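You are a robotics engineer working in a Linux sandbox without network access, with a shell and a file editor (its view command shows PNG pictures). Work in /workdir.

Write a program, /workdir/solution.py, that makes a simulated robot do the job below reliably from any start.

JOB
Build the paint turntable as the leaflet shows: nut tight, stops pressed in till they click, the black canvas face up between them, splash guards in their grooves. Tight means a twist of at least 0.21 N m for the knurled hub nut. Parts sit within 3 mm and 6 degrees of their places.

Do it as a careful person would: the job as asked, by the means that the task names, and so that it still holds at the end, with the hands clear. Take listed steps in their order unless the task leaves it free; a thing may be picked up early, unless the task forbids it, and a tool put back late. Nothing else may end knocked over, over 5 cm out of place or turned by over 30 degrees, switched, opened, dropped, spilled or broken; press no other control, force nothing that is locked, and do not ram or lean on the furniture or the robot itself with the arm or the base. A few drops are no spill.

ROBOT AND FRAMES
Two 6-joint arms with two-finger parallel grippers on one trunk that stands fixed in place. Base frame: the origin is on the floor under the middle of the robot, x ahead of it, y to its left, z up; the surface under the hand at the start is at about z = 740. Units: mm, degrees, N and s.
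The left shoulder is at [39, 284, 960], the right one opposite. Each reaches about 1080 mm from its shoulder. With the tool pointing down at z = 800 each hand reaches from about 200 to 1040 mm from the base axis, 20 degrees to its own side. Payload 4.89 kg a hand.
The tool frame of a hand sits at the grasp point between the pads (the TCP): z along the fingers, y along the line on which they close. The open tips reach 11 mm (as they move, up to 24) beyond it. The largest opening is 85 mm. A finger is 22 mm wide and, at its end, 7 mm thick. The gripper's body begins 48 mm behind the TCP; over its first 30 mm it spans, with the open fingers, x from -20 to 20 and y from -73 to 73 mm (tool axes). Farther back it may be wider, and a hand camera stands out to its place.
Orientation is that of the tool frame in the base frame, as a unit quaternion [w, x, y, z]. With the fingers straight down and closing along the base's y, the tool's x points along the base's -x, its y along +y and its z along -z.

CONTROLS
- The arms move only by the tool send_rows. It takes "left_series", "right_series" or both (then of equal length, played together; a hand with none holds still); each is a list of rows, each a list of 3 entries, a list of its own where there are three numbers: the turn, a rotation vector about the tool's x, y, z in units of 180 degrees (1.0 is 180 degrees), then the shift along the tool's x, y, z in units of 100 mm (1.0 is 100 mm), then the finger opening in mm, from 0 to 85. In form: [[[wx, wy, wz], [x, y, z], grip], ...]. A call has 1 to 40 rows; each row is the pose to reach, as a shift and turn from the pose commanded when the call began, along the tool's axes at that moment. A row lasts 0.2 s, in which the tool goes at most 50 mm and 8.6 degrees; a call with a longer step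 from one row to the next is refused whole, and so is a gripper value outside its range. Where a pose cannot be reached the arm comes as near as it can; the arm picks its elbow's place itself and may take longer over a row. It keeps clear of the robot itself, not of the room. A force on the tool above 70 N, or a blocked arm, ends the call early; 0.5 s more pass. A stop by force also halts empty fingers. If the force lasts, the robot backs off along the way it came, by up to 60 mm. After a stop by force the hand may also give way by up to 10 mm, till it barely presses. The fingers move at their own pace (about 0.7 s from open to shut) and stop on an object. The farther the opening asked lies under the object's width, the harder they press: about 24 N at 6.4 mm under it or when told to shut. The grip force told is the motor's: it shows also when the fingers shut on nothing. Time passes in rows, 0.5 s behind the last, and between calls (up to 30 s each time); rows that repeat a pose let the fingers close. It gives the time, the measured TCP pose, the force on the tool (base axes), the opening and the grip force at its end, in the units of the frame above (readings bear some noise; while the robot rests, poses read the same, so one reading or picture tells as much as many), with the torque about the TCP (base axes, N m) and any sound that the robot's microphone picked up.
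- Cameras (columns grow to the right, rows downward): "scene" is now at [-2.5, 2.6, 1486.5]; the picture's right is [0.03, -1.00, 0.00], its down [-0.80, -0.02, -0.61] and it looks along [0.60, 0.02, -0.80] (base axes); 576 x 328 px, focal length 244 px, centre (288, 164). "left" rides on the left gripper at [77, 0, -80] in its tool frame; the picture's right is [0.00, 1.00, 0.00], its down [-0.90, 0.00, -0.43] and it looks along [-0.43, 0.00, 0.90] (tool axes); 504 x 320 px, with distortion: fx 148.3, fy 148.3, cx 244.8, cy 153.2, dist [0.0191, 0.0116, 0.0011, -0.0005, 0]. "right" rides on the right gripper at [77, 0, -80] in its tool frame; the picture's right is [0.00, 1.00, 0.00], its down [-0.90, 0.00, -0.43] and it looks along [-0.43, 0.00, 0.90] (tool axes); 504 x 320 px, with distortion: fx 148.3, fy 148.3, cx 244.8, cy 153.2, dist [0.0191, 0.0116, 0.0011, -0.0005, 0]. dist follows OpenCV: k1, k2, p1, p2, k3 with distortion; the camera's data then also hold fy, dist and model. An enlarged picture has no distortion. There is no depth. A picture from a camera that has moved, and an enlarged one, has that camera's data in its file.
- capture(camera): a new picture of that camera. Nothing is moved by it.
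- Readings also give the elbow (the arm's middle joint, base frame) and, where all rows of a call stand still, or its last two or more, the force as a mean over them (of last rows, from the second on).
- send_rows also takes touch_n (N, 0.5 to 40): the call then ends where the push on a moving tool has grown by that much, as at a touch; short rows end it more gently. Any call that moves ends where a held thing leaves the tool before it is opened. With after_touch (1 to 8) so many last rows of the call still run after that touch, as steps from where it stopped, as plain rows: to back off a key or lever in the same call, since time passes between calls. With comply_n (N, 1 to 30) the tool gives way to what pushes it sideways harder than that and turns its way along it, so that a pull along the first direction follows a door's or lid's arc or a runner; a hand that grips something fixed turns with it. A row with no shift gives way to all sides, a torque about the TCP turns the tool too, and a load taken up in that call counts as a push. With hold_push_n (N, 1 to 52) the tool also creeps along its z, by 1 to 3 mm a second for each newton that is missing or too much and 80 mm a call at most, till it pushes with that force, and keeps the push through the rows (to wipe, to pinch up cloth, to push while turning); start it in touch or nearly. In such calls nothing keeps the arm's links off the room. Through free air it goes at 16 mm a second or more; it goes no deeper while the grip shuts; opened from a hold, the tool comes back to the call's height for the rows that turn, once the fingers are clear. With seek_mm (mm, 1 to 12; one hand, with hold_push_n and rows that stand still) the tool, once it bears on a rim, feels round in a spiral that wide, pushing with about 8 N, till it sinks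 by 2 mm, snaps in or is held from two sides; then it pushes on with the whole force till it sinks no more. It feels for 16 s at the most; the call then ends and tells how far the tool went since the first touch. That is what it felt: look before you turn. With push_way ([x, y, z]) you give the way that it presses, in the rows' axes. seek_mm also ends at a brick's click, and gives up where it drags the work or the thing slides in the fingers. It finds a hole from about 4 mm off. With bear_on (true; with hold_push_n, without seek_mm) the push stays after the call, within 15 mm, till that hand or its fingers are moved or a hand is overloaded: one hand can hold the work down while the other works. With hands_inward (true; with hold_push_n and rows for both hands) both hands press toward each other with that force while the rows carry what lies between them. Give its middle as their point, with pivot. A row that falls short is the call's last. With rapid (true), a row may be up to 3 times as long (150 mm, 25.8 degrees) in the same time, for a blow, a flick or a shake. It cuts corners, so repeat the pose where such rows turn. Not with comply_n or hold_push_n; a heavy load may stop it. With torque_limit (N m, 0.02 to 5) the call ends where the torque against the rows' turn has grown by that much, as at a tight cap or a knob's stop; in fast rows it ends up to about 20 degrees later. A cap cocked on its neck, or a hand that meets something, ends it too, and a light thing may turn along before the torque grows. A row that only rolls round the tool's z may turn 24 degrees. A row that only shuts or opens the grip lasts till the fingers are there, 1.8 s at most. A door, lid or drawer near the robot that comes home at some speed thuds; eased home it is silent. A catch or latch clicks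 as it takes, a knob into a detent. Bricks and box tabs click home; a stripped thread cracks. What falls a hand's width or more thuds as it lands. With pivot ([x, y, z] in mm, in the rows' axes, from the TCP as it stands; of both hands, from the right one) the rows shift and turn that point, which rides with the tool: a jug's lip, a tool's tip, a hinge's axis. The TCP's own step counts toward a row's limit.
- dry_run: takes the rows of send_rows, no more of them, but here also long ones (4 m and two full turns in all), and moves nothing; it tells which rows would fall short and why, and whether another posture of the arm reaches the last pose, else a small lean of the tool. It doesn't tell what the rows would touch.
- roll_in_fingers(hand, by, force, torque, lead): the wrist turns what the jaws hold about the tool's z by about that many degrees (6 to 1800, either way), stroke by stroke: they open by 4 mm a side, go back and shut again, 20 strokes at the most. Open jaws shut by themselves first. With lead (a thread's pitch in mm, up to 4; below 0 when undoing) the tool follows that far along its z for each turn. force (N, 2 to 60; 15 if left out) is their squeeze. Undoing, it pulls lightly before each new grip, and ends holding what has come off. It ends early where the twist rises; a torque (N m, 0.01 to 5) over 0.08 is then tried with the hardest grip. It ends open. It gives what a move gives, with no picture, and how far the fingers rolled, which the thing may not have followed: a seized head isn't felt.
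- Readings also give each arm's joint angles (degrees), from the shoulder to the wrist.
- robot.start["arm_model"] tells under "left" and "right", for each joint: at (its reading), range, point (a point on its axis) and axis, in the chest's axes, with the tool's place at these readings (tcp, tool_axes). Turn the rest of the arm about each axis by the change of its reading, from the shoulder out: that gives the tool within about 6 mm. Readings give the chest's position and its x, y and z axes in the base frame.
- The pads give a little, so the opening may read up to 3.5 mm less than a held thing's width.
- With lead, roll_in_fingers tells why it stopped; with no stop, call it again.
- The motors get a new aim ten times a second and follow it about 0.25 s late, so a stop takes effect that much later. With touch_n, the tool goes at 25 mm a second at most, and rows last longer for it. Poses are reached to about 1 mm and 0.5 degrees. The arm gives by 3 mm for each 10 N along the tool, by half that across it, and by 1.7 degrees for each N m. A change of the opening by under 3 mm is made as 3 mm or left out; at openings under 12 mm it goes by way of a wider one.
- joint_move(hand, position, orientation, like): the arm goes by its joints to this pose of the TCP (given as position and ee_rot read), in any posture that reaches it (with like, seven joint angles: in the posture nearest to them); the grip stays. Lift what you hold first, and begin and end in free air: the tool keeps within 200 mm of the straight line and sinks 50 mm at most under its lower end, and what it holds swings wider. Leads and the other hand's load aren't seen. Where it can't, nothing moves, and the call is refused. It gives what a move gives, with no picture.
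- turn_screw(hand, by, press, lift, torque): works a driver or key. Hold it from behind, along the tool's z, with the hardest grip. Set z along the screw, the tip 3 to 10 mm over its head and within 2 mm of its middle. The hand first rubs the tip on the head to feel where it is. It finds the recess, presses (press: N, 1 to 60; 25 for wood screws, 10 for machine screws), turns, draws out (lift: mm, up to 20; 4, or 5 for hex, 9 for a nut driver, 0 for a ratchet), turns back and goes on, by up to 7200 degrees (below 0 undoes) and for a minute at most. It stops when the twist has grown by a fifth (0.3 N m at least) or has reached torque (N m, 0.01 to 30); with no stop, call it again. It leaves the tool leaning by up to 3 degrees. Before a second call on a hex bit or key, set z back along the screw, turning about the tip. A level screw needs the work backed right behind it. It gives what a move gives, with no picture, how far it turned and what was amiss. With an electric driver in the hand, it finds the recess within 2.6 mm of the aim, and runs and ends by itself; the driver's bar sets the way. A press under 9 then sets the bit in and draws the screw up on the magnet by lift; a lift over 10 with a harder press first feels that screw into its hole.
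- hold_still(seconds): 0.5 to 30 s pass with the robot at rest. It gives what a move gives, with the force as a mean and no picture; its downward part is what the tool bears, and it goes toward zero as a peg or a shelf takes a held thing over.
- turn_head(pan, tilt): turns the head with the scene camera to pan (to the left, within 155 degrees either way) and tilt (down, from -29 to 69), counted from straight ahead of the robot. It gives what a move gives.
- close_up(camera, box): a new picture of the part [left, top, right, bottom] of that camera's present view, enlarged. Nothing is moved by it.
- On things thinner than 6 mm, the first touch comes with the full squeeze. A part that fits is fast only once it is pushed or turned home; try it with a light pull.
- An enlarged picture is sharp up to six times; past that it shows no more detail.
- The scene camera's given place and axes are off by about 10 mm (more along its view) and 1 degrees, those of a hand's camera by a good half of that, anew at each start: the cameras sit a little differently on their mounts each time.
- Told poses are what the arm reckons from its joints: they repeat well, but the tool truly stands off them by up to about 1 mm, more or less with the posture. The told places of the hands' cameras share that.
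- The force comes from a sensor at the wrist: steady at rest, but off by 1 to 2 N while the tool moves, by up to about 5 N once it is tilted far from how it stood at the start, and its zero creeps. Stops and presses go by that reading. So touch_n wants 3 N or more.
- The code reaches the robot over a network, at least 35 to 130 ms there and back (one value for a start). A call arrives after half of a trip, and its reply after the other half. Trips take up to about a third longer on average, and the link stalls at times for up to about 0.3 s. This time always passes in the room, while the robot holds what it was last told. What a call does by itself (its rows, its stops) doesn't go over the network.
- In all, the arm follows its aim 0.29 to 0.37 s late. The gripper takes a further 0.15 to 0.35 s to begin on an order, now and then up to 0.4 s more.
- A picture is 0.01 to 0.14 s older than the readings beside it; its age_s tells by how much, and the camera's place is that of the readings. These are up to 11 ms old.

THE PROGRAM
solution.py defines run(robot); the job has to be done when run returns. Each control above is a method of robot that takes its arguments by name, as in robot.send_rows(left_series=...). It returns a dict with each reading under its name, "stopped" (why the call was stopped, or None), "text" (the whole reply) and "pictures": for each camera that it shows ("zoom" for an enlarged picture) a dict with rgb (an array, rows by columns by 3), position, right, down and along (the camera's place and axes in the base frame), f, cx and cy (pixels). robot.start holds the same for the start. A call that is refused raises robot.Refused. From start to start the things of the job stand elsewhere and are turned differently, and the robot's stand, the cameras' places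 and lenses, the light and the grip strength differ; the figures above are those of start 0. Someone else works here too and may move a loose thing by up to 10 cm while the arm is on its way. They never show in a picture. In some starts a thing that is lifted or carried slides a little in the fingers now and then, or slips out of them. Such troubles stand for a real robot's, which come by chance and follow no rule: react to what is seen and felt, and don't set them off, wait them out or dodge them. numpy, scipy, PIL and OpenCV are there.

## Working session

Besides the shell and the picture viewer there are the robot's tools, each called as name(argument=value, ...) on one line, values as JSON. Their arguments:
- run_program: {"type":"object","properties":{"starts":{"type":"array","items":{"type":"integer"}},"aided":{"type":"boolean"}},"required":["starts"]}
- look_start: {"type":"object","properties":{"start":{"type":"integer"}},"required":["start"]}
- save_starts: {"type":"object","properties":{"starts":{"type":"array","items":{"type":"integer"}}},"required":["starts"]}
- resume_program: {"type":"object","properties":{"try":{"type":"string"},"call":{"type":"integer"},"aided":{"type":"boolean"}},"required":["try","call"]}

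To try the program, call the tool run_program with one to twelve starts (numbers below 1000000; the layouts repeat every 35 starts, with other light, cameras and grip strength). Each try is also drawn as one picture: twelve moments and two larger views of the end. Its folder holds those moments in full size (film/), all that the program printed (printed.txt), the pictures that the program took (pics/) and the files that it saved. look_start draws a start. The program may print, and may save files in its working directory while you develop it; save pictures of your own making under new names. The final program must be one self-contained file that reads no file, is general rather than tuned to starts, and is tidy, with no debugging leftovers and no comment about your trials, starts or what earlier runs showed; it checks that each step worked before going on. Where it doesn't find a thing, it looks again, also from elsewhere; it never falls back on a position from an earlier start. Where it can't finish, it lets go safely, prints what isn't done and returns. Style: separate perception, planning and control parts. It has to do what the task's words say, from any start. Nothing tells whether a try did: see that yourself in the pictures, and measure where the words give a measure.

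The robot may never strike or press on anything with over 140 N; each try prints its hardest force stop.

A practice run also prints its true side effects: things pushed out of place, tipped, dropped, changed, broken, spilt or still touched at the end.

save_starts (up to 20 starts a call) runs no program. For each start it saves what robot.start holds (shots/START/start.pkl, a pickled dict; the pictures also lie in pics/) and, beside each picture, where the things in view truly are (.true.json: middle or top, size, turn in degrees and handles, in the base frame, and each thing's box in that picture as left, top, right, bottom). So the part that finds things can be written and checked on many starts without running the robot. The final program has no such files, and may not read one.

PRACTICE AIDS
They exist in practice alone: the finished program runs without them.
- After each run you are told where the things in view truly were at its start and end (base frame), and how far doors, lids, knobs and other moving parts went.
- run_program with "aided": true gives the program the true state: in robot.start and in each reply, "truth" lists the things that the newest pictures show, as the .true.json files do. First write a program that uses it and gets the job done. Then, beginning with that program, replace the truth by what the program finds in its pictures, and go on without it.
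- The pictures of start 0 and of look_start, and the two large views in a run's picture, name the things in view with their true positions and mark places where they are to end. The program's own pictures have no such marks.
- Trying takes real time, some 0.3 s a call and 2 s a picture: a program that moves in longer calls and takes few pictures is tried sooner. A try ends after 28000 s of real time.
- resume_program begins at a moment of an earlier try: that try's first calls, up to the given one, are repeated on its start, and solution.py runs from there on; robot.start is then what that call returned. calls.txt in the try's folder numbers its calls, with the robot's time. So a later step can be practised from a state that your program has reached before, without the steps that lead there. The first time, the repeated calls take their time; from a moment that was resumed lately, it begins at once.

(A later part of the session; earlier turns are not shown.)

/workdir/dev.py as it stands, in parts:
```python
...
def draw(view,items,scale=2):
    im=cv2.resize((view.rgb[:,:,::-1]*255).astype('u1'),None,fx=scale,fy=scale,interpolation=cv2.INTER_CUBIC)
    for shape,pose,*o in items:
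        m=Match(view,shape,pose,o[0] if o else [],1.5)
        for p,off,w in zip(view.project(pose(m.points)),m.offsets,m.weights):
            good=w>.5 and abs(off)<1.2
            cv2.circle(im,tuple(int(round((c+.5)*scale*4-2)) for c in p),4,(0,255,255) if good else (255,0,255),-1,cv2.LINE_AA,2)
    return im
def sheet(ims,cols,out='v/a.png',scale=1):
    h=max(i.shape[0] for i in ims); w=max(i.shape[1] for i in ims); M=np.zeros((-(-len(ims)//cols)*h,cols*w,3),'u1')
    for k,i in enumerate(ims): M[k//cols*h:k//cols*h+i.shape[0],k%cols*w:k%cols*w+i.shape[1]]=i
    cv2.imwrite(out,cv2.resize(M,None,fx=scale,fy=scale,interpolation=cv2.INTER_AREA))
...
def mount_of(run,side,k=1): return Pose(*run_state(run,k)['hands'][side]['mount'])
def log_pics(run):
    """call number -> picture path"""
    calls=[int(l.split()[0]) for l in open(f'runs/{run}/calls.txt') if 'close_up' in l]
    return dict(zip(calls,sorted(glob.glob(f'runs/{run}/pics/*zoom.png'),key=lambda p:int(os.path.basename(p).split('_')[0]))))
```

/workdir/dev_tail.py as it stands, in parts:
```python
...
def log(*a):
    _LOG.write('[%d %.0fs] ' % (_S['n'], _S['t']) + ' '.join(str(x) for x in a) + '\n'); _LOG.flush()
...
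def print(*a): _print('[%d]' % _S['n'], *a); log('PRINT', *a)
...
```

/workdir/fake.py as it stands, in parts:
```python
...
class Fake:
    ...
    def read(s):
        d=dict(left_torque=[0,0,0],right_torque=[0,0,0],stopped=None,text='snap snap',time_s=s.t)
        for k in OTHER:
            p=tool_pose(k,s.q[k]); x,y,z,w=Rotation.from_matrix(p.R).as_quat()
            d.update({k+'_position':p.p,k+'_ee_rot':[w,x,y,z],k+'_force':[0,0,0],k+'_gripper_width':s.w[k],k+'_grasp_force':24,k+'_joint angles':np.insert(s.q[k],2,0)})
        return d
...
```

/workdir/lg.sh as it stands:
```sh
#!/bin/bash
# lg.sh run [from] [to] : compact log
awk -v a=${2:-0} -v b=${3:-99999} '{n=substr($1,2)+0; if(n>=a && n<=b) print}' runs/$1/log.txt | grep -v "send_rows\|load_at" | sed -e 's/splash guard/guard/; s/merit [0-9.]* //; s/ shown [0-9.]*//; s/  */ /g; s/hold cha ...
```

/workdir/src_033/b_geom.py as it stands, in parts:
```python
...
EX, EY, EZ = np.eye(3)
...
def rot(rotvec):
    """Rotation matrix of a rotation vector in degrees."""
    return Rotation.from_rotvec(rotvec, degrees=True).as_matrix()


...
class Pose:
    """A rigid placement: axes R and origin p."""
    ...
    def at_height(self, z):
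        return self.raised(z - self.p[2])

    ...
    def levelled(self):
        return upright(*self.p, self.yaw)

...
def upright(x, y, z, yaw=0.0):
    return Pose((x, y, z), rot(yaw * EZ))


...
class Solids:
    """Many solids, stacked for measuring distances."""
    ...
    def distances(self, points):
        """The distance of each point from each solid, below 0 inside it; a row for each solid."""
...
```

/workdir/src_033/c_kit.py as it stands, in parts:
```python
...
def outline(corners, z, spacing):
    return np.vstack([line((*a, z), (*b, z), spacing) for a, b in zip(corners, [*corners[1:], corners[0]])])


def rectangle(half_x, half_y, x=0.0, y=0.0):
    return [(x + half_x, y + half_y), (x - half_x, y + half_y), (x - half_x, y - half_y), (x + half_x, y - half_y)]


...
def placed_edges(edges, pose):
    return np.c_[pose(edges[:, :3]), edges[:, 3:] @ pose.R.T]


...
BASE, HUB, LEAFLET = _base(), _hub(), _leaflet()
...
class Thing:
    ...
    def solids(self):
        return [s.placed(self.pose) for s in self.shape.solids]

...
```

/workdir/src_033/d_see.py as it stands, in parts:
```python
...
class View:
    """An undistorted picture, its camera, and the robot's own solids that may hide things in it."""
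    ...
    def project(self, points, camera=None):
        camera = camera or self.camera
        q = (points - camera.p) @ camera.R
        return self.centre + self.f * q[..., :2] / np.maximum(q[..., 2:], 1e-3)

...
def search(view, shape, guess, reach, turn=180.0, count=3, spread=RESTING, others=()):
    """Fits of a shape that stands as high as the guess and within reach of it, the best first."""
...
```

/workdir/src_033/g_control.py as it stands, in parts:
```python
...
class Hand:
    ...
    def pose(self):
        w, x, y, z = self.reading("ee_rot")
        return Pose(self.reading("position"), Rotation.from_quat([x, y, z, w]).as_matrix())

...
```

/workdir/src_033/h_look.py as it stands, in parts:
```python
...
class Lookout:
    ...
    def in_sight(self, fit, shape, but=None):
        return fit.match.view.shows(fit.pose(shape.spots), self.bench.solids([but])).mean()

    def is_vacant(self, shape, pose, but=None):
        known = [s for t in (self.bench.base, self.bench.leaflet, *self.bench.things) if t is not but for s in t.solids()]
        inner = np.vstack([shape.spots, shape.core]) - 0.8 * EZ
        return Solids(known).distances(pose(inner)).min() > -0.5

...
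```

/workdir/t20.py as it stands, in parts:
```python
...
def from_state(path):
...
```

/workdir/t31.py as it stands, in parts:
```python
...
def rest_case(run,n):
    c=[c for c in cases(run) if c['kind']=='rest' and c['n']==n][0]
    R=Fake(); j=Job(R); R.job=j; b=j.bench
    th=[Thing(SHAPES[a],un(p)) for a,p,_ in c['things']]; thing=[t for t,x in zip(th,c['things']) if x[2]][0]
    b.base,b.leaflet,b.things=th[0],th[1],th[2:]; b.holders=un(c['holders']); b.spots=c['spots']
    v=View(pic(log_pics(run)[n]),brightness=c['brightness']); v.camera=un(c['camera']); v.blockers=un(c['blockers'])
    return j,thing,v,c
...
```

View /workdir/v/a.png

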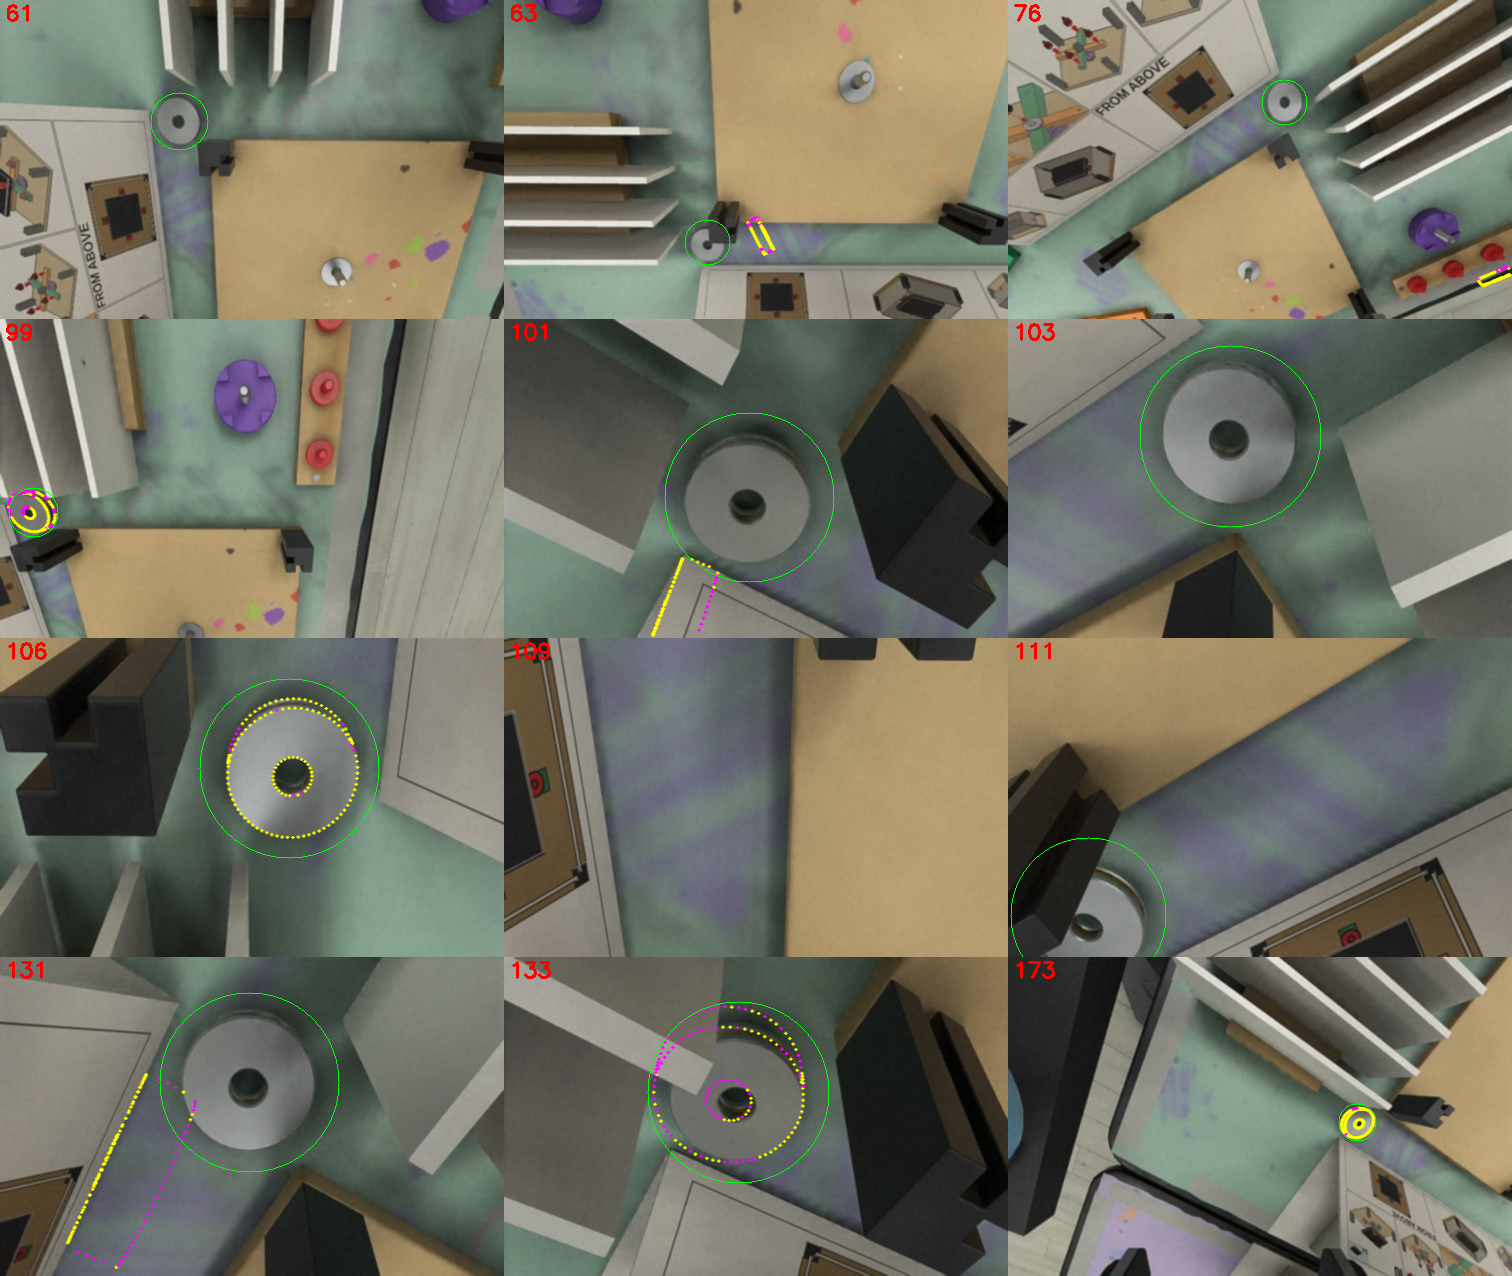

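```bash
cd /workdir; cat > t43.py <<'E'
src=open('t31.py').read().rsplit('\nif __name__',1)[0]; exec(src)
for n in (61,76,101,103,131):
    j,thing,v,c=rest_case('033_start8',n); L=j.lookout; b=j.bench; shape=thing.shape
    for fit in search(v,shape,upright(*c['near'][:2],740),c['reach'],count=4,others=b.solids([thing]))[:2]:
        p=fit.pose.levelled().at_height(740); inner=np.vstack([shape.spots, shape.core]) - 0.8 * EZ
        print(n,p.p,'%.2f %.2f %.2f'%(fit.merit,fit.support,fit.colour),'insight %.2f'%L.in_sight(fit,shape,thing),L.is_vacant(shape,p,thing),[round(Solids(t.solids()).distances(p(inner)).min(),1) for t in (b.base,b.leaflet)])
print(b.leaflet.pose.p,b.leaflet.pose.yaw,b.base.pose.p)
E
python3 t43.py; grep -h " stock " runs/03[23]*/log.txt | cut -c1-75;  grep -h " stock " runs/0[23]*start{8,43}/log.txt | cut -c1-75
```

```text
61 [ 506.03 -173.78  740.  ] 0.80 0.80 1.00 insight 0.75 False [np.float64(16.7), np.float64(-1.3)]
61 [503.86 -54.24 740.  ] 0.49 0.49 0.99 insight 1.00 True [np.float64(1.1), np.float64(107.7)]
76 [ 506.03 -173.51  740.  ] 0.97 0.97 1.00 insight 0.75 False [np.float64(16.5), np.float64(-1.4)]
76 [504.02 -54.06 740.  ] 0.51 0.51 0.99 insight 1.00 True [np.float64(1.0), np.float64(107.9)]
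101 [ 505.84 -173.94  740.  ] 0.88 0.88 1.00 insight 0.75 False [np.float64(16.9), np.float64(-1.4)]
101 [ 484.05 -186.54  740.  ] 0.25 0.25 0.80 insight 0.46 True [np.float64(40.3), np.float64(1.0)]
103 [ 505.78 -173.56  740.  ] 0.95 0.95 0.99 insight 0.75 False [np.float64(16.6), np.float64(-1.3)]
103 [ 530.64 -173.19  740.  ] 0.23 0.23 0.99 insight 0.83 False [np.float64(12.4), np.float64(-1.3)]
131 [ 505.93 -173.69  740.  ] 0.93 0.93 0.99 insight 0.75 False [np.float64(16.7), np.float64(-1.2)]
131 [ 498.86 -149.36  740.  ] 0.22 0.22 0.76 insight 0.88 True [np.float64(7.8), np.float64(14.2)]
[ 707.41 -189.3   740.  ] -3.161568775613015 [655.11 -10.53 740.  ]
[40 111s] stock [ 649.   -239.77  740.  ] 1.9245231252468855 [('washe', 843
[39 116s] stock [ 621.32 -293.54  740.  ] 0.9691179505737337 [('washe', 841
[46 128s] stock [ 644.87 -292.04  740.  ] 2.429186533052744 [('stop', 496.0
[39 114s] stock [673.16 -92.65 740.  ] -0.5245526449990306 [('washe', 841.0
[44 126s] stock [ 654.37 -306.33  740.  ] -0.13784079578159725 [('hub n', 2
[41 125s] stock [ 654.7  -249.68  740.  ] -0.7022650578871815 [('washe', 84
[41 122s] stock [ 707.41 -189.3   740.  ] -3.161568775613015 [('washe', 841
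[52 146s] stock [ 701.32 -296.63  740.  ] -1.1137134951020133 [('washe', 89
[42 124s] stock [ 706.85 -189.91  740.  ] -3.146433065217394 [('splas', 360
[44 119s] stock [ 707.25 -189.25  740.  ] -3.1751417051966335 [('washe', 84
[41 122s] stock [ 707.41 -189.3   740.  ] -3.161568775613015 [('washe', 841grep: runs/0[23]*start43/log.txt: No such file or directory
```

```bash
cd /workdir; cat > t44.py <<'E'
src=open('t31.py').read().rsplit('\nif __name__',1)[0]; exec(src)
ims=[]
for n in (61,76,106,173):
    j,thing,v,c=rest_case('033_start8',n); b=j.bench
    im=(v.rgb[:,:,::-1]*255).astype('u1').copy()
    for p in v.project(b.leaflet.pose(placed_edges(outline(rectangle(211.7, 151.5), 0, 2.0),Pose((0, 0, 3), rot(-60.5 * EX)) @ Pose((0, -151.5, 0)))[:,:3])): cv2.circle(im,tuple(int(x) for x in p),1,(0,255,255),-1)
    ims.append(im)
P=log_pics('033_start8'); ns=sorted(P); print(ns[:16])
for n in (ns[0],ns[6]):
    v=View(pic(P[n]),mount_of('033_start8','left') if n!=ns[0] else Pose()); ims.append(draw(v,[(LEAFLET,b.leaflet.pose)],1))
sheet(ims,2,scale=1.3)
E
python3 t44.py
```

```text
[7, 10, 12, 14, 16, 18, 21, 24, 26, 28, 30, 32, 35, 37, 39, 41]
```

View /workdir/v/a.png

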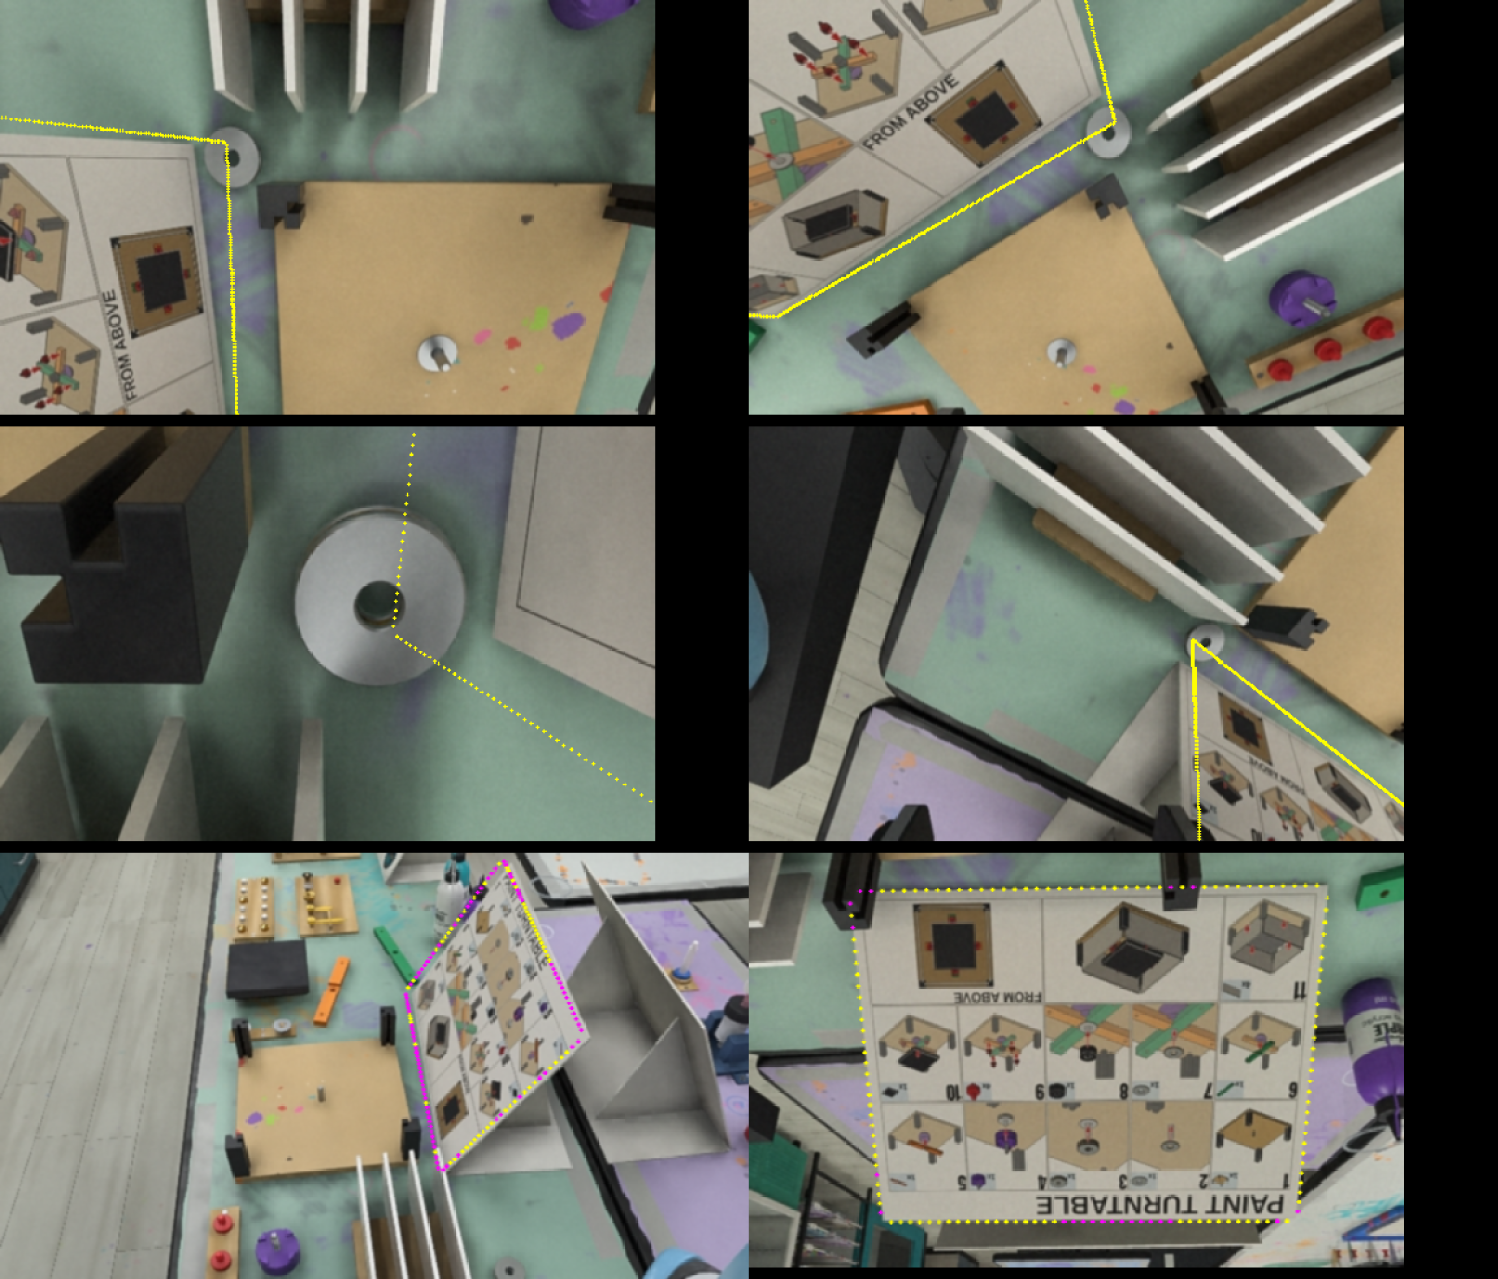

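```bash
cd /workdir; cat > t45.py <<'E'
src=open('t31.py').read().rsplit('\nif __name__',1)[0]; exec(src)
ims=[]
for run in ('033_start8','033_start9','033_start7','033_start13','032_start3','032_start6'):
    R,j=from_state(f'runs/{run}/state_01.json'); b=j.bench; L=open(f'runs/{run}/log.txt').read().splitlines()
    n0=[int(l[1:].split()[0]) for l in L if ' cal left' in l][-1]
    P=log_pics(run); ns=[n for n in sorted(P) if n<=n0]
    v=View(pic(P[ns[2]]),mount_of(run,'left')); v=View(pic(P[ns[1]]),mount_of(run,'left'))
    im=(v.rgb[:,:,::-1]*255).astype('u1').copy()
    for p in v.project(b.leaflet.pose(placed_edges(outline(rectangle(211.7, 151.5), 0, 4.0),Pose((0, 0, 3), rot(-60.5 * EX)) @ Pose((0, -151.5, 0)))[:,:3])): cv2.circle(im,tuple(int(x) for x in p),1,(0,255,255),-1)
    ims.append(im)
    v=View(pic(P[ns[0]])); im=(v.rgb[:,:,::-1]*255).astype('u1').copy()
    for p in v.project(b.leaflet.pose(LEAFLET.edges[:,:3])): cv2.circle(im,tuple(int(x) for x in p),1,(0,255,255),-1)
    for p in v.project(b.base.pose(BASE.edges[::3,:3])): cv2.circle(im,tuple(int(x) for x in p),1,(0,0,255),-1)
    ims.append(im[:319,:504] if im.shape[1]<=504 else cv2.resize(im,(504,287)))
sheet(ims,4,scale=.9)
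E
python3 t45.py
```

```text
(no output)
```

View /workdir/v/a.png

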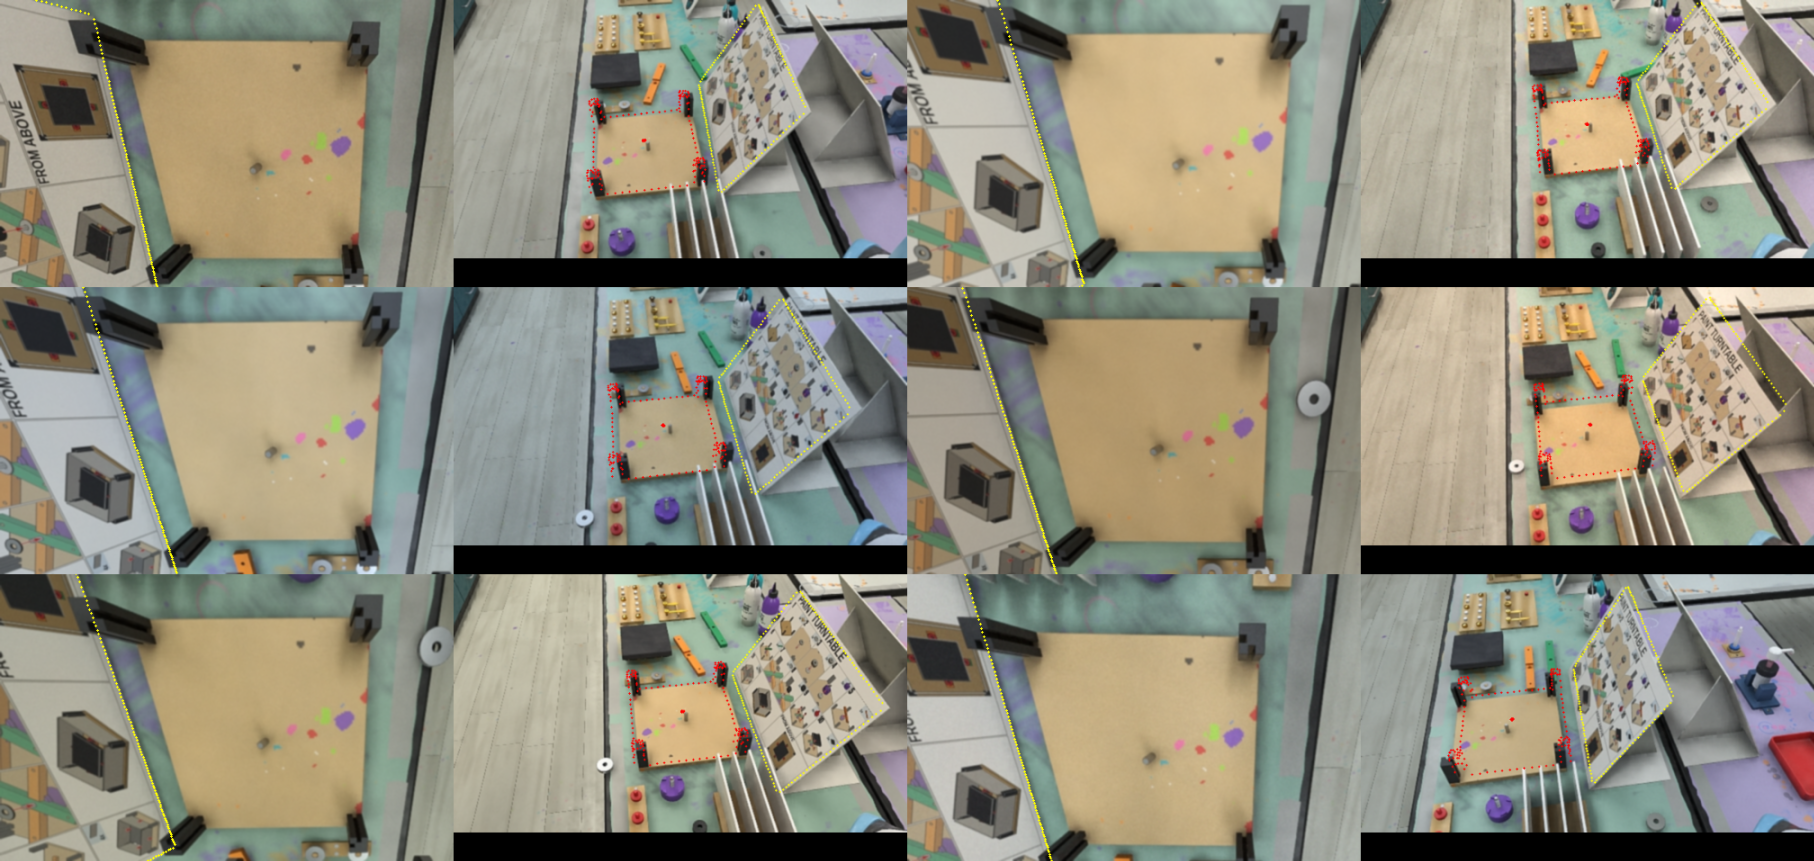

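```bash
cd /workdir; grep -E "^\[(5[2-9]|60) " runs/033_start8/log.txt | cut -c1-260; sed -n 50,62p runs/033_start8/calls.txt; cat > t46.py <<'E'
src=open('t31.py').read().rsplit('\nif __name__',1)[0]; exec(src)
ims=[]; run='033_start8'
R,j=from_state(f'runs/{run}/state_01.json'); b=j.bench; P=log_pics(run)
for n,s in ((24,'right'),(26,'right'),(35,'left'),(37,'left'),(39,'left'),(41,'left'),(61,'left'),(63,'left'),(99,'left')):
    v=View(pic(P[n]),mount_of(run,s)); im=(v.rgb[:,:,::-1]*255).astype('u1').copy()
    for p in v.project(b.leaflet.pose(placed_edges(outline(rectangle(211.7, 151.5), 0, 4.0),Pose((0, 0, 3), rot(-60.5 * EX)) @ Pose((0, -151.5, 0)))[:,:3])): cv2.circle(im,tuple(int(x) for x in np.clip(p,-999,999)),1,(0,255,255),-1)
    cv2.putText(im,str(n),(5,20),0,.7,(0,0,255),2); ims.append(im)
sheet(ims,3)
E
python3 t46.py
```

```text
[52 141s] sight l washer merit 0.90 sup 0.90 col 0.91 shown 0.60 n 75 (1 fits) moved [ 0.46 -0.55] -0.0 | err [ 0.6 -1.1  0. ] yaw 0.0 truetilt 0
[52 141s] === STEP 2 put on the thrust bearing cpu 35 pics 21
[53 150s] plan thrust bearing left cost 1.7 wide 53  
[54 150s] sight l thrust bearing merit 0.91 sup 0.91 col 1.00 shown 1.00 n 142 (1 fits) moved [0.1  0.19] -0.0 | err [-0.1 -0.5  0.5] yaw 0.0 truetilt 0
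[56 154s]    send_rows [('l', [338.1, -231.4, 765.6], [0.1, 1.1, 0.3], 52.9)]   
[57 156s] seize l thrust bearing True width 40.0 force 25.8 tool [ 338.  -231.4  765.7] [ 0. -0. -1.]
[59 163s]    send_rows [('l', [561.4, -105.0, 908.3], [-0.4, 0.0, 0.6], 31.9)] stopped in row 16 (left hand): the held thing left the tool; the commanded pose is now the measured one  
[59 163s] PRINT thrust bearing: what the left hand held slipped out
50 139.6 s close_up
51 141.4 s send_rows
52 141.4 s close_up
53 149.7 s send_rows
54 149.8 s close_up
55 150.8 s send_rows
56 153.9 s send_rows
57 156.2 s send_rows
58 158.3 s send_rows
59 162.6 s send_rows
60 164.8 s send_rows
61 164.9 s close_up
62 179.6 s send_rows
```

View /workdir/v/a.png

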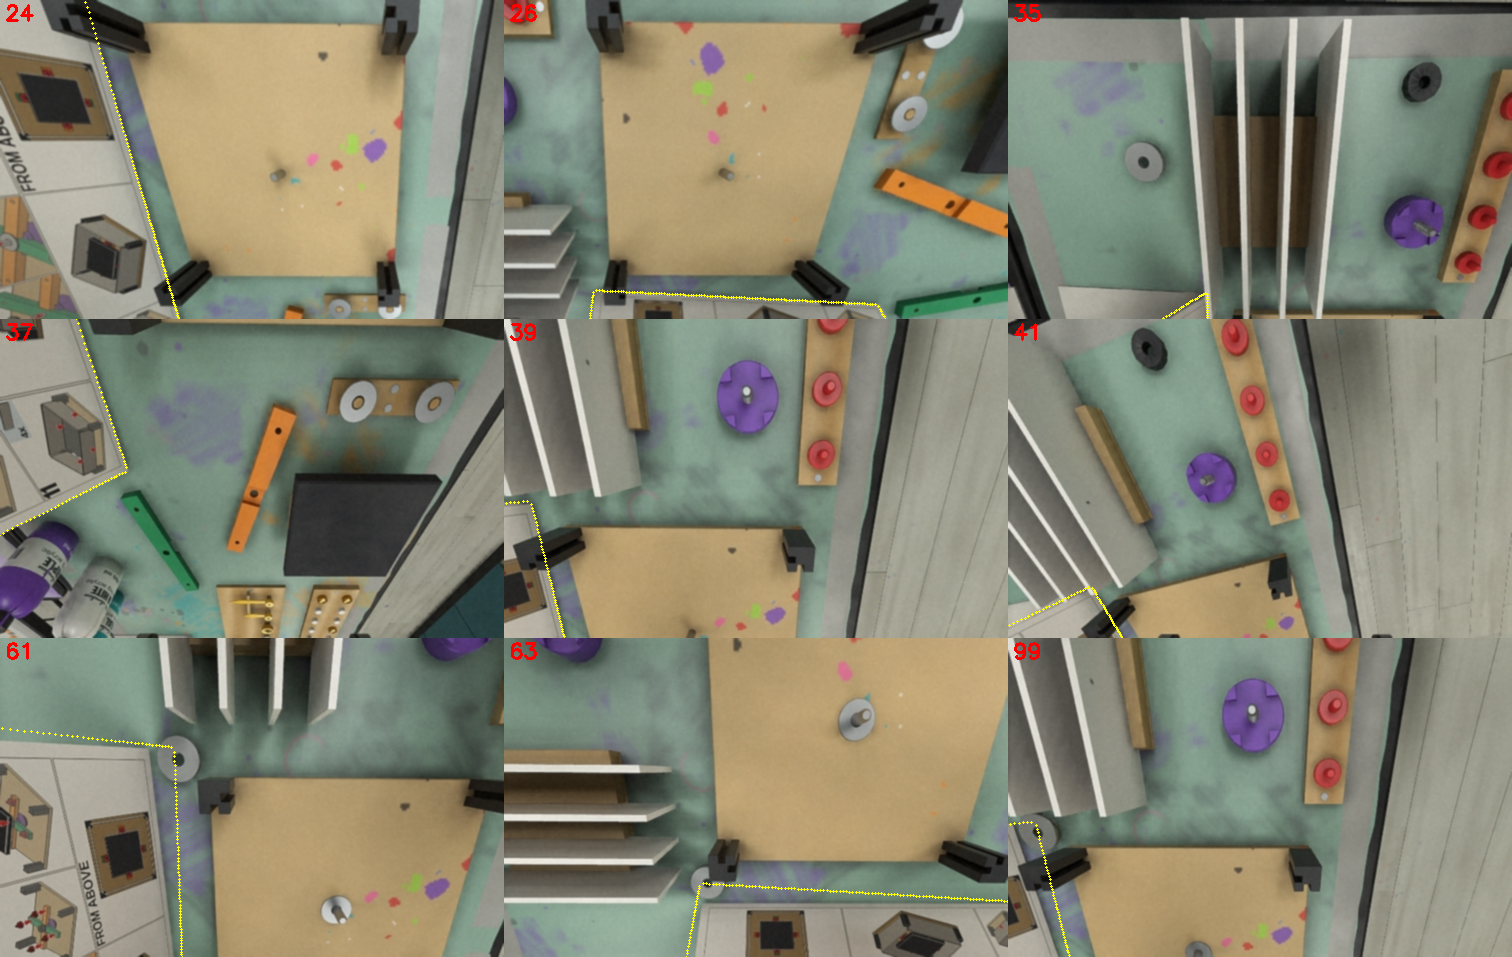

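```bash
cd /workdir; grep -E "^\[(7[3-9]|8[01]|9[1-8]|10[89]|11[0-4]) " runs/033_start9/log.txt | grep -E "send_rows|seize" | cut -c1-150; echo; ./lg.sh 033_start8 345 544 170 | grep -v "sight\|load \|lower True" | cut -c1-200 | head -60
```

```text
[78 224s]    send_rows [('l', [737.9, -110.7, 780.6], [-0.2, 0.5, 0.8], 42.5)] stopped in row 14 (left hand): the force on the tool changed by as much
[80 227s]    send_rows [('l', [737.3, -111.7, 784.1], [-0.4, 0.0, 1.1], 26.5)] stopped in row 1 (left hand): the held thing left the tool; the command
[81 228s] seize l washer False width 26.5 force 0.0 tool [ 737.7 -111.7  783.8] [ 0.25  0.06 -0.97]
[95 265s]    send_rows [('l', [738.3, -113.3, 780.5], [-0.2, 0.0, 1.7], 42.5)] stopped in row 13 (left hand): the force on the tool changed by as much
[97 268s]    send_rows [('l', [737.9, -113.9, 784.0], [0.0, -0.1, 0.6], 26.1)] stopped in row 1 (left hand): the held thing left the tool; the command
[98 270s] seize l washer False width 26.5 force 0.3 tool [ 738.3 -113.9  783.7] [ 0.25 -0.07 -0.97]
[112 307s]    send_rows [('l', [738.5, -113.8, 780.6], [-0.7, 0.8, 1.5], 42.9)] stopped in row 13 (left hand): the force on the tool changed by as muc
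[114 310s] seize l washer True width 32.8 force 27.6 tool [ 738.9 -114.2  781.7] [ 0.22 -0.13 -0.97]

[345 1185s] seize l hub nut True width 30.8 force 25.1 tool [265.7 43.9 765.7] [-0. -0.01 -1. ]
[348 1193s] DROP hub nut look [655.4 -10.06 884.8 ]
[348 1193s] PRINT hub nut: dropped
[349 1193s] === STEP 8 tighten the nut cpu 462 pics 127
[361 1304s] roll_in_fingers [('r', [654.4, -9.9, 841.2], [-0.6, 0.0, 0.3], 46.5)] 1004.0
[362 1371s] roll_in_fingers [('r', [654.3, -10.3, 838.4], [-0.5, -0.6, -0.5], 47.6)] 960.0
[363 1407s] roll_in_fingers [('r', [653.9, -9.6, 837.8], [-0.3, -0.2, 0.3], 47.3)] the twist at the wrist rose to the torque asked for 187.0
[367 1418s] === STEP 9 put in the stops cpu 465 pics 132
[372 1430s] plan stop left cost 1.1 wide 39 
[376 1436s] seize l stop True width 26.0 force 25.2 tool [447.2 134. 780.6] [-0. -0. -1.]
[378 1439s] DROP stop lift [446.26 134.19 785.7 ]
[378 1439s] PRINT stop: dropped
[380 1442s] resting stop reach 280 cpu 3 [([445.0, 134.0, 762.0], 0), ([446.0, 134.0, 759.0], 0)] | truth [([446.0, 134.0, 761.0], -174.0, 0), ([392.0, 135.0, 761.0], -18
[382 1447s] resting stop reach 35 cpu 0 [([446.0, 134.0, 759.0], 0), ([445.0, 134.0, 762.0], 0)] | truth [([446.0, 134.0, 761.0], -174.0, 0), ([392.0, 135.0, 761.0], -180
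[384 1453s] resting stop reach 35 cpu 0 [([446.0, 135.0, 762.0], 0), ([445.0, 134.0, 759.0], 0)] | truth [([446.0, 134.0, 761.0], -174.0, 0), ([392.0, 135.0, 761.0], -180
[384 1453s] found again stop [445.67 134.05 754. ] | err [-0.3 0. 0. ] yaw 0.0 tt 0
[385 1461s] plan stop left cost 1.1 wide 39 
[388 1466s] seize l stop True width 25.5 force 25.3 tool [446.3 134.4 779.9] [ 0. 0.01 -1. ]
[401 1489s] plan stop left cost 1.2 wide 39 
[404 1494s] seize l stop True width 26.0 force 25.3 tool [393.3 134.5 779.7] [-0. 0. -1.]
[412 1505s] lower False off [-0.9 -0.65 6.71]
[424 1517s] lower False off [-2.3 -0.22 4.41]
[434 1527s] lower False off [-0.6 -0.49 7.61]
[443 1536s] lower False off [-1.25 0.12 6.71]
[453 1546s] lower False off [-0.45 0.02 6.91]
[461 1554s] lower False off [-0.15 0.36 1.21]
[470 1564s] lower False off [0.15 0.38 0.7 ]
[481 1579s] plan stop left cost 1.3 wide 39 
[484 1584s] seize l stop True width 26.0 force 25.3 tool [339. 134.4 780.6] [ 0. 0.01 -1. ]
[487 1592s] DROP stop look [ 680.21 -112.1 840.7 ]
[487 1592s] PRINT stop: dropped
[489 1596s] resting stop reach 280 cpu 7 [([700.0, -142.0, 770.0], 124), ([700.0, -142.0, 770.0], 123), ([700.0, -142.0, 770.0], 124)] | truth [([735.0, -7.0, 815.0], -16
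[491 1604s] resting stop reach 35 cpu 3 [([700.0, -142.0, 770.0], 125), ([700.0, -142.0, 770.0], 125), ([700.0, -142.0, 770.0], 125)] | truth [([735.0, -7.0, 815.0], -163
[493 1612s] resting stop reach 35 cpu 4 [([699.0, -143.0, 770.0], 124), ([699.0, -143.0, 770.0], 124), ([699.0, -143.0, 770.0], 124)] | truth [([735.0, -7.0, 815.0], -163
[493 1612s] found again stop [ 702.95 -143.52 774.15] | err [-0.6 -0.8 1.2] yaw 0.0 tt 126
[494 1626s] plan stop left cost 5.2 wide 39 VIA tilt 46
[498 1632s] seize l stop True width 26.0 force 25.4 tool [ 691.5 -143.7 790.5] [ 0.36 0.04 -0.93]
[513 1670s] PRINT Again: put in the stops, as the left hand does not get to [248. 44. 781.].
[513 1670s] === STEP 9 put in the stops cpu 504 pics 166
[519 1694s] plan stop left cost 5.2 wide 39 VIA tilt 46
[524 1702s] seize l stop True width 26.0 force 25.5 tool [ 691. -143.7 789.9] [ 0.36 0.09 -0.93]
[539 1739s] PRINT Again: put in the stops, as the left hand does not get to [248. 44. 781.].
[539 1739s] === STEP 9 put in the stops cpu 510 pics 170
[544 1761s] PRINT solution.py", line 2453, in g
[544 1761s] END cpu 515 pics 172
```

```bash
cd /workdir; ./lg.sh 033_start7 270 347 170;  echo; ./lg.sh 033_start9 368 380 170; grep -E "pressed|PRINT" runs/033_start9/log.txt | tail -14 | head -6 | cut -c1-120
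```

```text
[270 785s] seize l stop True width 25.9 force 24.0 tool [285.3 85.1 780.1] [ 0. 0. -1.]
[273 794s] DROP stop look [654.74 22.32 874.7 ]
[273 794s] PRINT stop: dropped
[274 794s] sight l stop sup 0.97 col 1.00 n 112 (1 fits) moved [ 0.05 -1.57] 0.0 | err [81. 80.3 -0. ] yaw 0.0 tt 0
[274 794s] === STEP 10 press the stops home cpu 101 pics 81
[276 799s] sight l green cross arm sup 0.92 col 0.93 n 138 (1 fits) moved [ 0.23 -0.02] -0.3 | err [ 1.6 0.9 -0. ] yaw -0.3 tt 0
[277 799s] sight l orange cross arm sup 0.97 col 0.98 n 85 (1 fits) moved [0.25 0.81] -0.3 | err [1.5 0.5 0. ] yaw 0.1 tt 0
[280 812s] sight l stop sup 0.96 col 1.00 n 95 (1 fits) moved [-0.6 -0.29] -0.0 | err [1.4 0.1 0. ] yaw 0.0 tt 0
[281 812s] sight r stop sup 0.95 col 1.00 n 107 (1 fits) moved [-0.4 -0.03] -0.0 | err [2. 1.2 0. ] yaw 0.0 tt 0
[287 825s] pressed 2
[290 835s] sight l green cross arm sup 0.95 col 0.96 n 135 (1 fits) moved [-0.09 0.06] 0.2 | err [ 1.5 0.9 -0. ] yaw -0.0 tt 0
[291 835s] sight l orange cross arm sup 0.97 col 0.99 n 83 (1 fits) moved [-0.02 -0.03] 0.0 | err [0.4 0.5 0. ] yaw -0.6 tt 0
[294 850s] sight l stop sup 0.93 col 1.00 n 102 (1 fits) moved [-0.8 0.03] 0.0 | err [80.4 80.4 1. ] yaw 0.0 tt 0
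[295 850s] sight r stop sup 0.99 col 0.96 n 88 (1 fits) moved [1.07 1.07] 0.0 | err [ 1.3 0.5 -0. ] yaw 0.0 tt 0
[301 863s] pressed 2
[301 863s] === STEP 11 lay in the canvas cpu 109 pics 89
[304 874s] sight l green cross arm sup 0.71 col 1.00 n 142 (5 fits) moved [-0.17 -0.06] -0.2 | err [ 1.3 0.9 -0. ] yaw -0.2 tt 0
[305 874s] sight l orange cross arm sup 0.98 col 1.00 n 127 (1 fits) moved [0.03 0.12] 0.0 | err [1.2 0.6 0. ] yaw 0.2 tt 0
[307 878s] sight l canvas sup 0.86 col 1.00 n 158 (1 fits) moved [-0.09 0.46] 0.1 | err [ 0.2 -0. 0. ] yaw -0.2 tt 0
[315 903s] sight l green cross arm sup 0.94 col 0.96 n 138 (1 fits) moved [ 0.69 -0.41] -0.7 | err [1.9 0.4 0. ] yaw 0.0 tt 0
[316 903s] sight l orange cross arm sup 0.85 col 0.95 n 128 (1 fits) moved [-0.62 0.33] 0.0 | err [1.1 0.5 0. ] yaw -0.5 tt 0
[321 919s] sight r green cross arm sup 0.95 col 0.95 n 137 (1 fits) moved [-0. 0.92] -0.1 | err [1.9 1.3 0. ] yaw -0.0 tt 0
[322 919s] sight r orange cross arm sup 0.97 col 1.00 n 132 (1 fits) moved [ 0.64 -0.35] 0.0 | err [1.7 1. 0. ] yaw -0.5 tt 0
[325 934s] plan canvas left cost 2.0 wide 52 
[327 940s] seize l canvas True width 20.3 force 27.1 tool [925.6 86. 799.1] [ 0. -0.94 -0.33]
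[331 956s] sight r canvas sup 1.00 col 1.00 n 115 (1 fits) moved [4.09 2.15] 1.6 | err [1.3 0.9 0.1] yaw -0.0 tt 1
[331 956s] load l canvas sup 1.00 col 1.00 n 115 (1 fits) hc [-3.29 0.18 -3.05] [-0.26 -1.59 0.13] | err [1.3 0.9 0.1] yaw -0.0 tt 1
[332 958s] DROP canvas aim [660.3 -57.05 844.13]
[332 958s] PRINT canvas: dropped
[333 958s] sight r canvas sup 0.48 col 1.00 n 114 (4 fits) NONE | err [ -0.3 0.9 -10. ] yaw 0.4 tt 10
[335 960s] sight r canvas sup 0.45 col 1.00 n 114 (4 fits) NONE | err [ -0.3 0.9 -10. ] yaw 0.4 tt 10
[337 965s] sight r canvas sup 0.58 col 1.00 n 114 (4 fits) moved [0.04 1.31] 1.1 | err [ -0.2 2.2 -10. ] yaw 1.4 tt 10
[337 965s] === STEP 12 square the cross to the base cpu 125 pics 100
[341 980s] PRINT Again: square the cross to the base, as the fingers did not get round the cross arm.
[341 980s] === STEP 12 square the cross to the base cpu 126 pics 100
[343 983s] PRINT Again: square the cross to the base, as the fingers did not get round the cross arm.
[343 983s] === STEP 12 square the cross to the base cpu 126 pics 100
[345 985s] PRINT Again: square the cross to the base, as the fingers did not get round the cross arm.
[345 985s] === STEP 12 square the cross to the base cpu 126 pics 100
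[347 987s] PRINT FAILED square the cross to the base Setback('the fingers did not get round the cross arm')
[347 987s] === STEP 13 put in the guards cpu 126 pics 100

[368 1055s] sight l orange cross arm sup 0.84 col 1.00 n 66 (5 fits) moved [6.07 0.44] -0.1 | err [0.2 0.1 2. ] yaw 0.2 tt 0
[370 1056s] load l stop sup 0.95 col 0.73 n 95 (2 fits) hc [-0.47 0.45 0. ] [-0.12 -0.58 -0. ] | err [0.4 1.1 0.1] yaw 0.0 tt 0
[371 1058s] DROP stop aim [ 623.52 -108.86 824.1 ]
[371 1058s] PRINT stop: dropped
[372 1058s] sight l stop sup 0.97 col 0.87 n 107 (1 fits) moved [0.87 0.52] 0.0 | err [0.1 0.8 1. ] yaw 0.0 tt 0
[373 1064s] plan stop left cost 1.2 wide 39 
[374 1064s] sight l stop sup 0.97 col 1.00 n 112 (1 fits) moved [0.01 0.6 ] 0.0 | err [0.3 0.8 0. ] yaw 0.0 tt 0
[376 1070s] seize l stop True width 26.1 force 32.3 tool [388.1 35.5 780. ] [-0. -0. -1.]
[379 1077s] sight l green cross arm sup 0.93 col 1.00 n 57 (1 fits) moved [0.25 1.44] -0.0 | err [-0.6 0.9 2. ] yaw -0.2 tt 0
[223 588s] PRINT orange cross arm: dropped
[269 692s] PRINT hub nut: dropped
[371 1058s] PRINT stop: dropped
[428 1160s] pressed 1
[434 1172s] pressed 0
[434 1172s] PRINT Heard 1 of 2 clicks on the orange cross arm, pressing with 38.0 N.
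```

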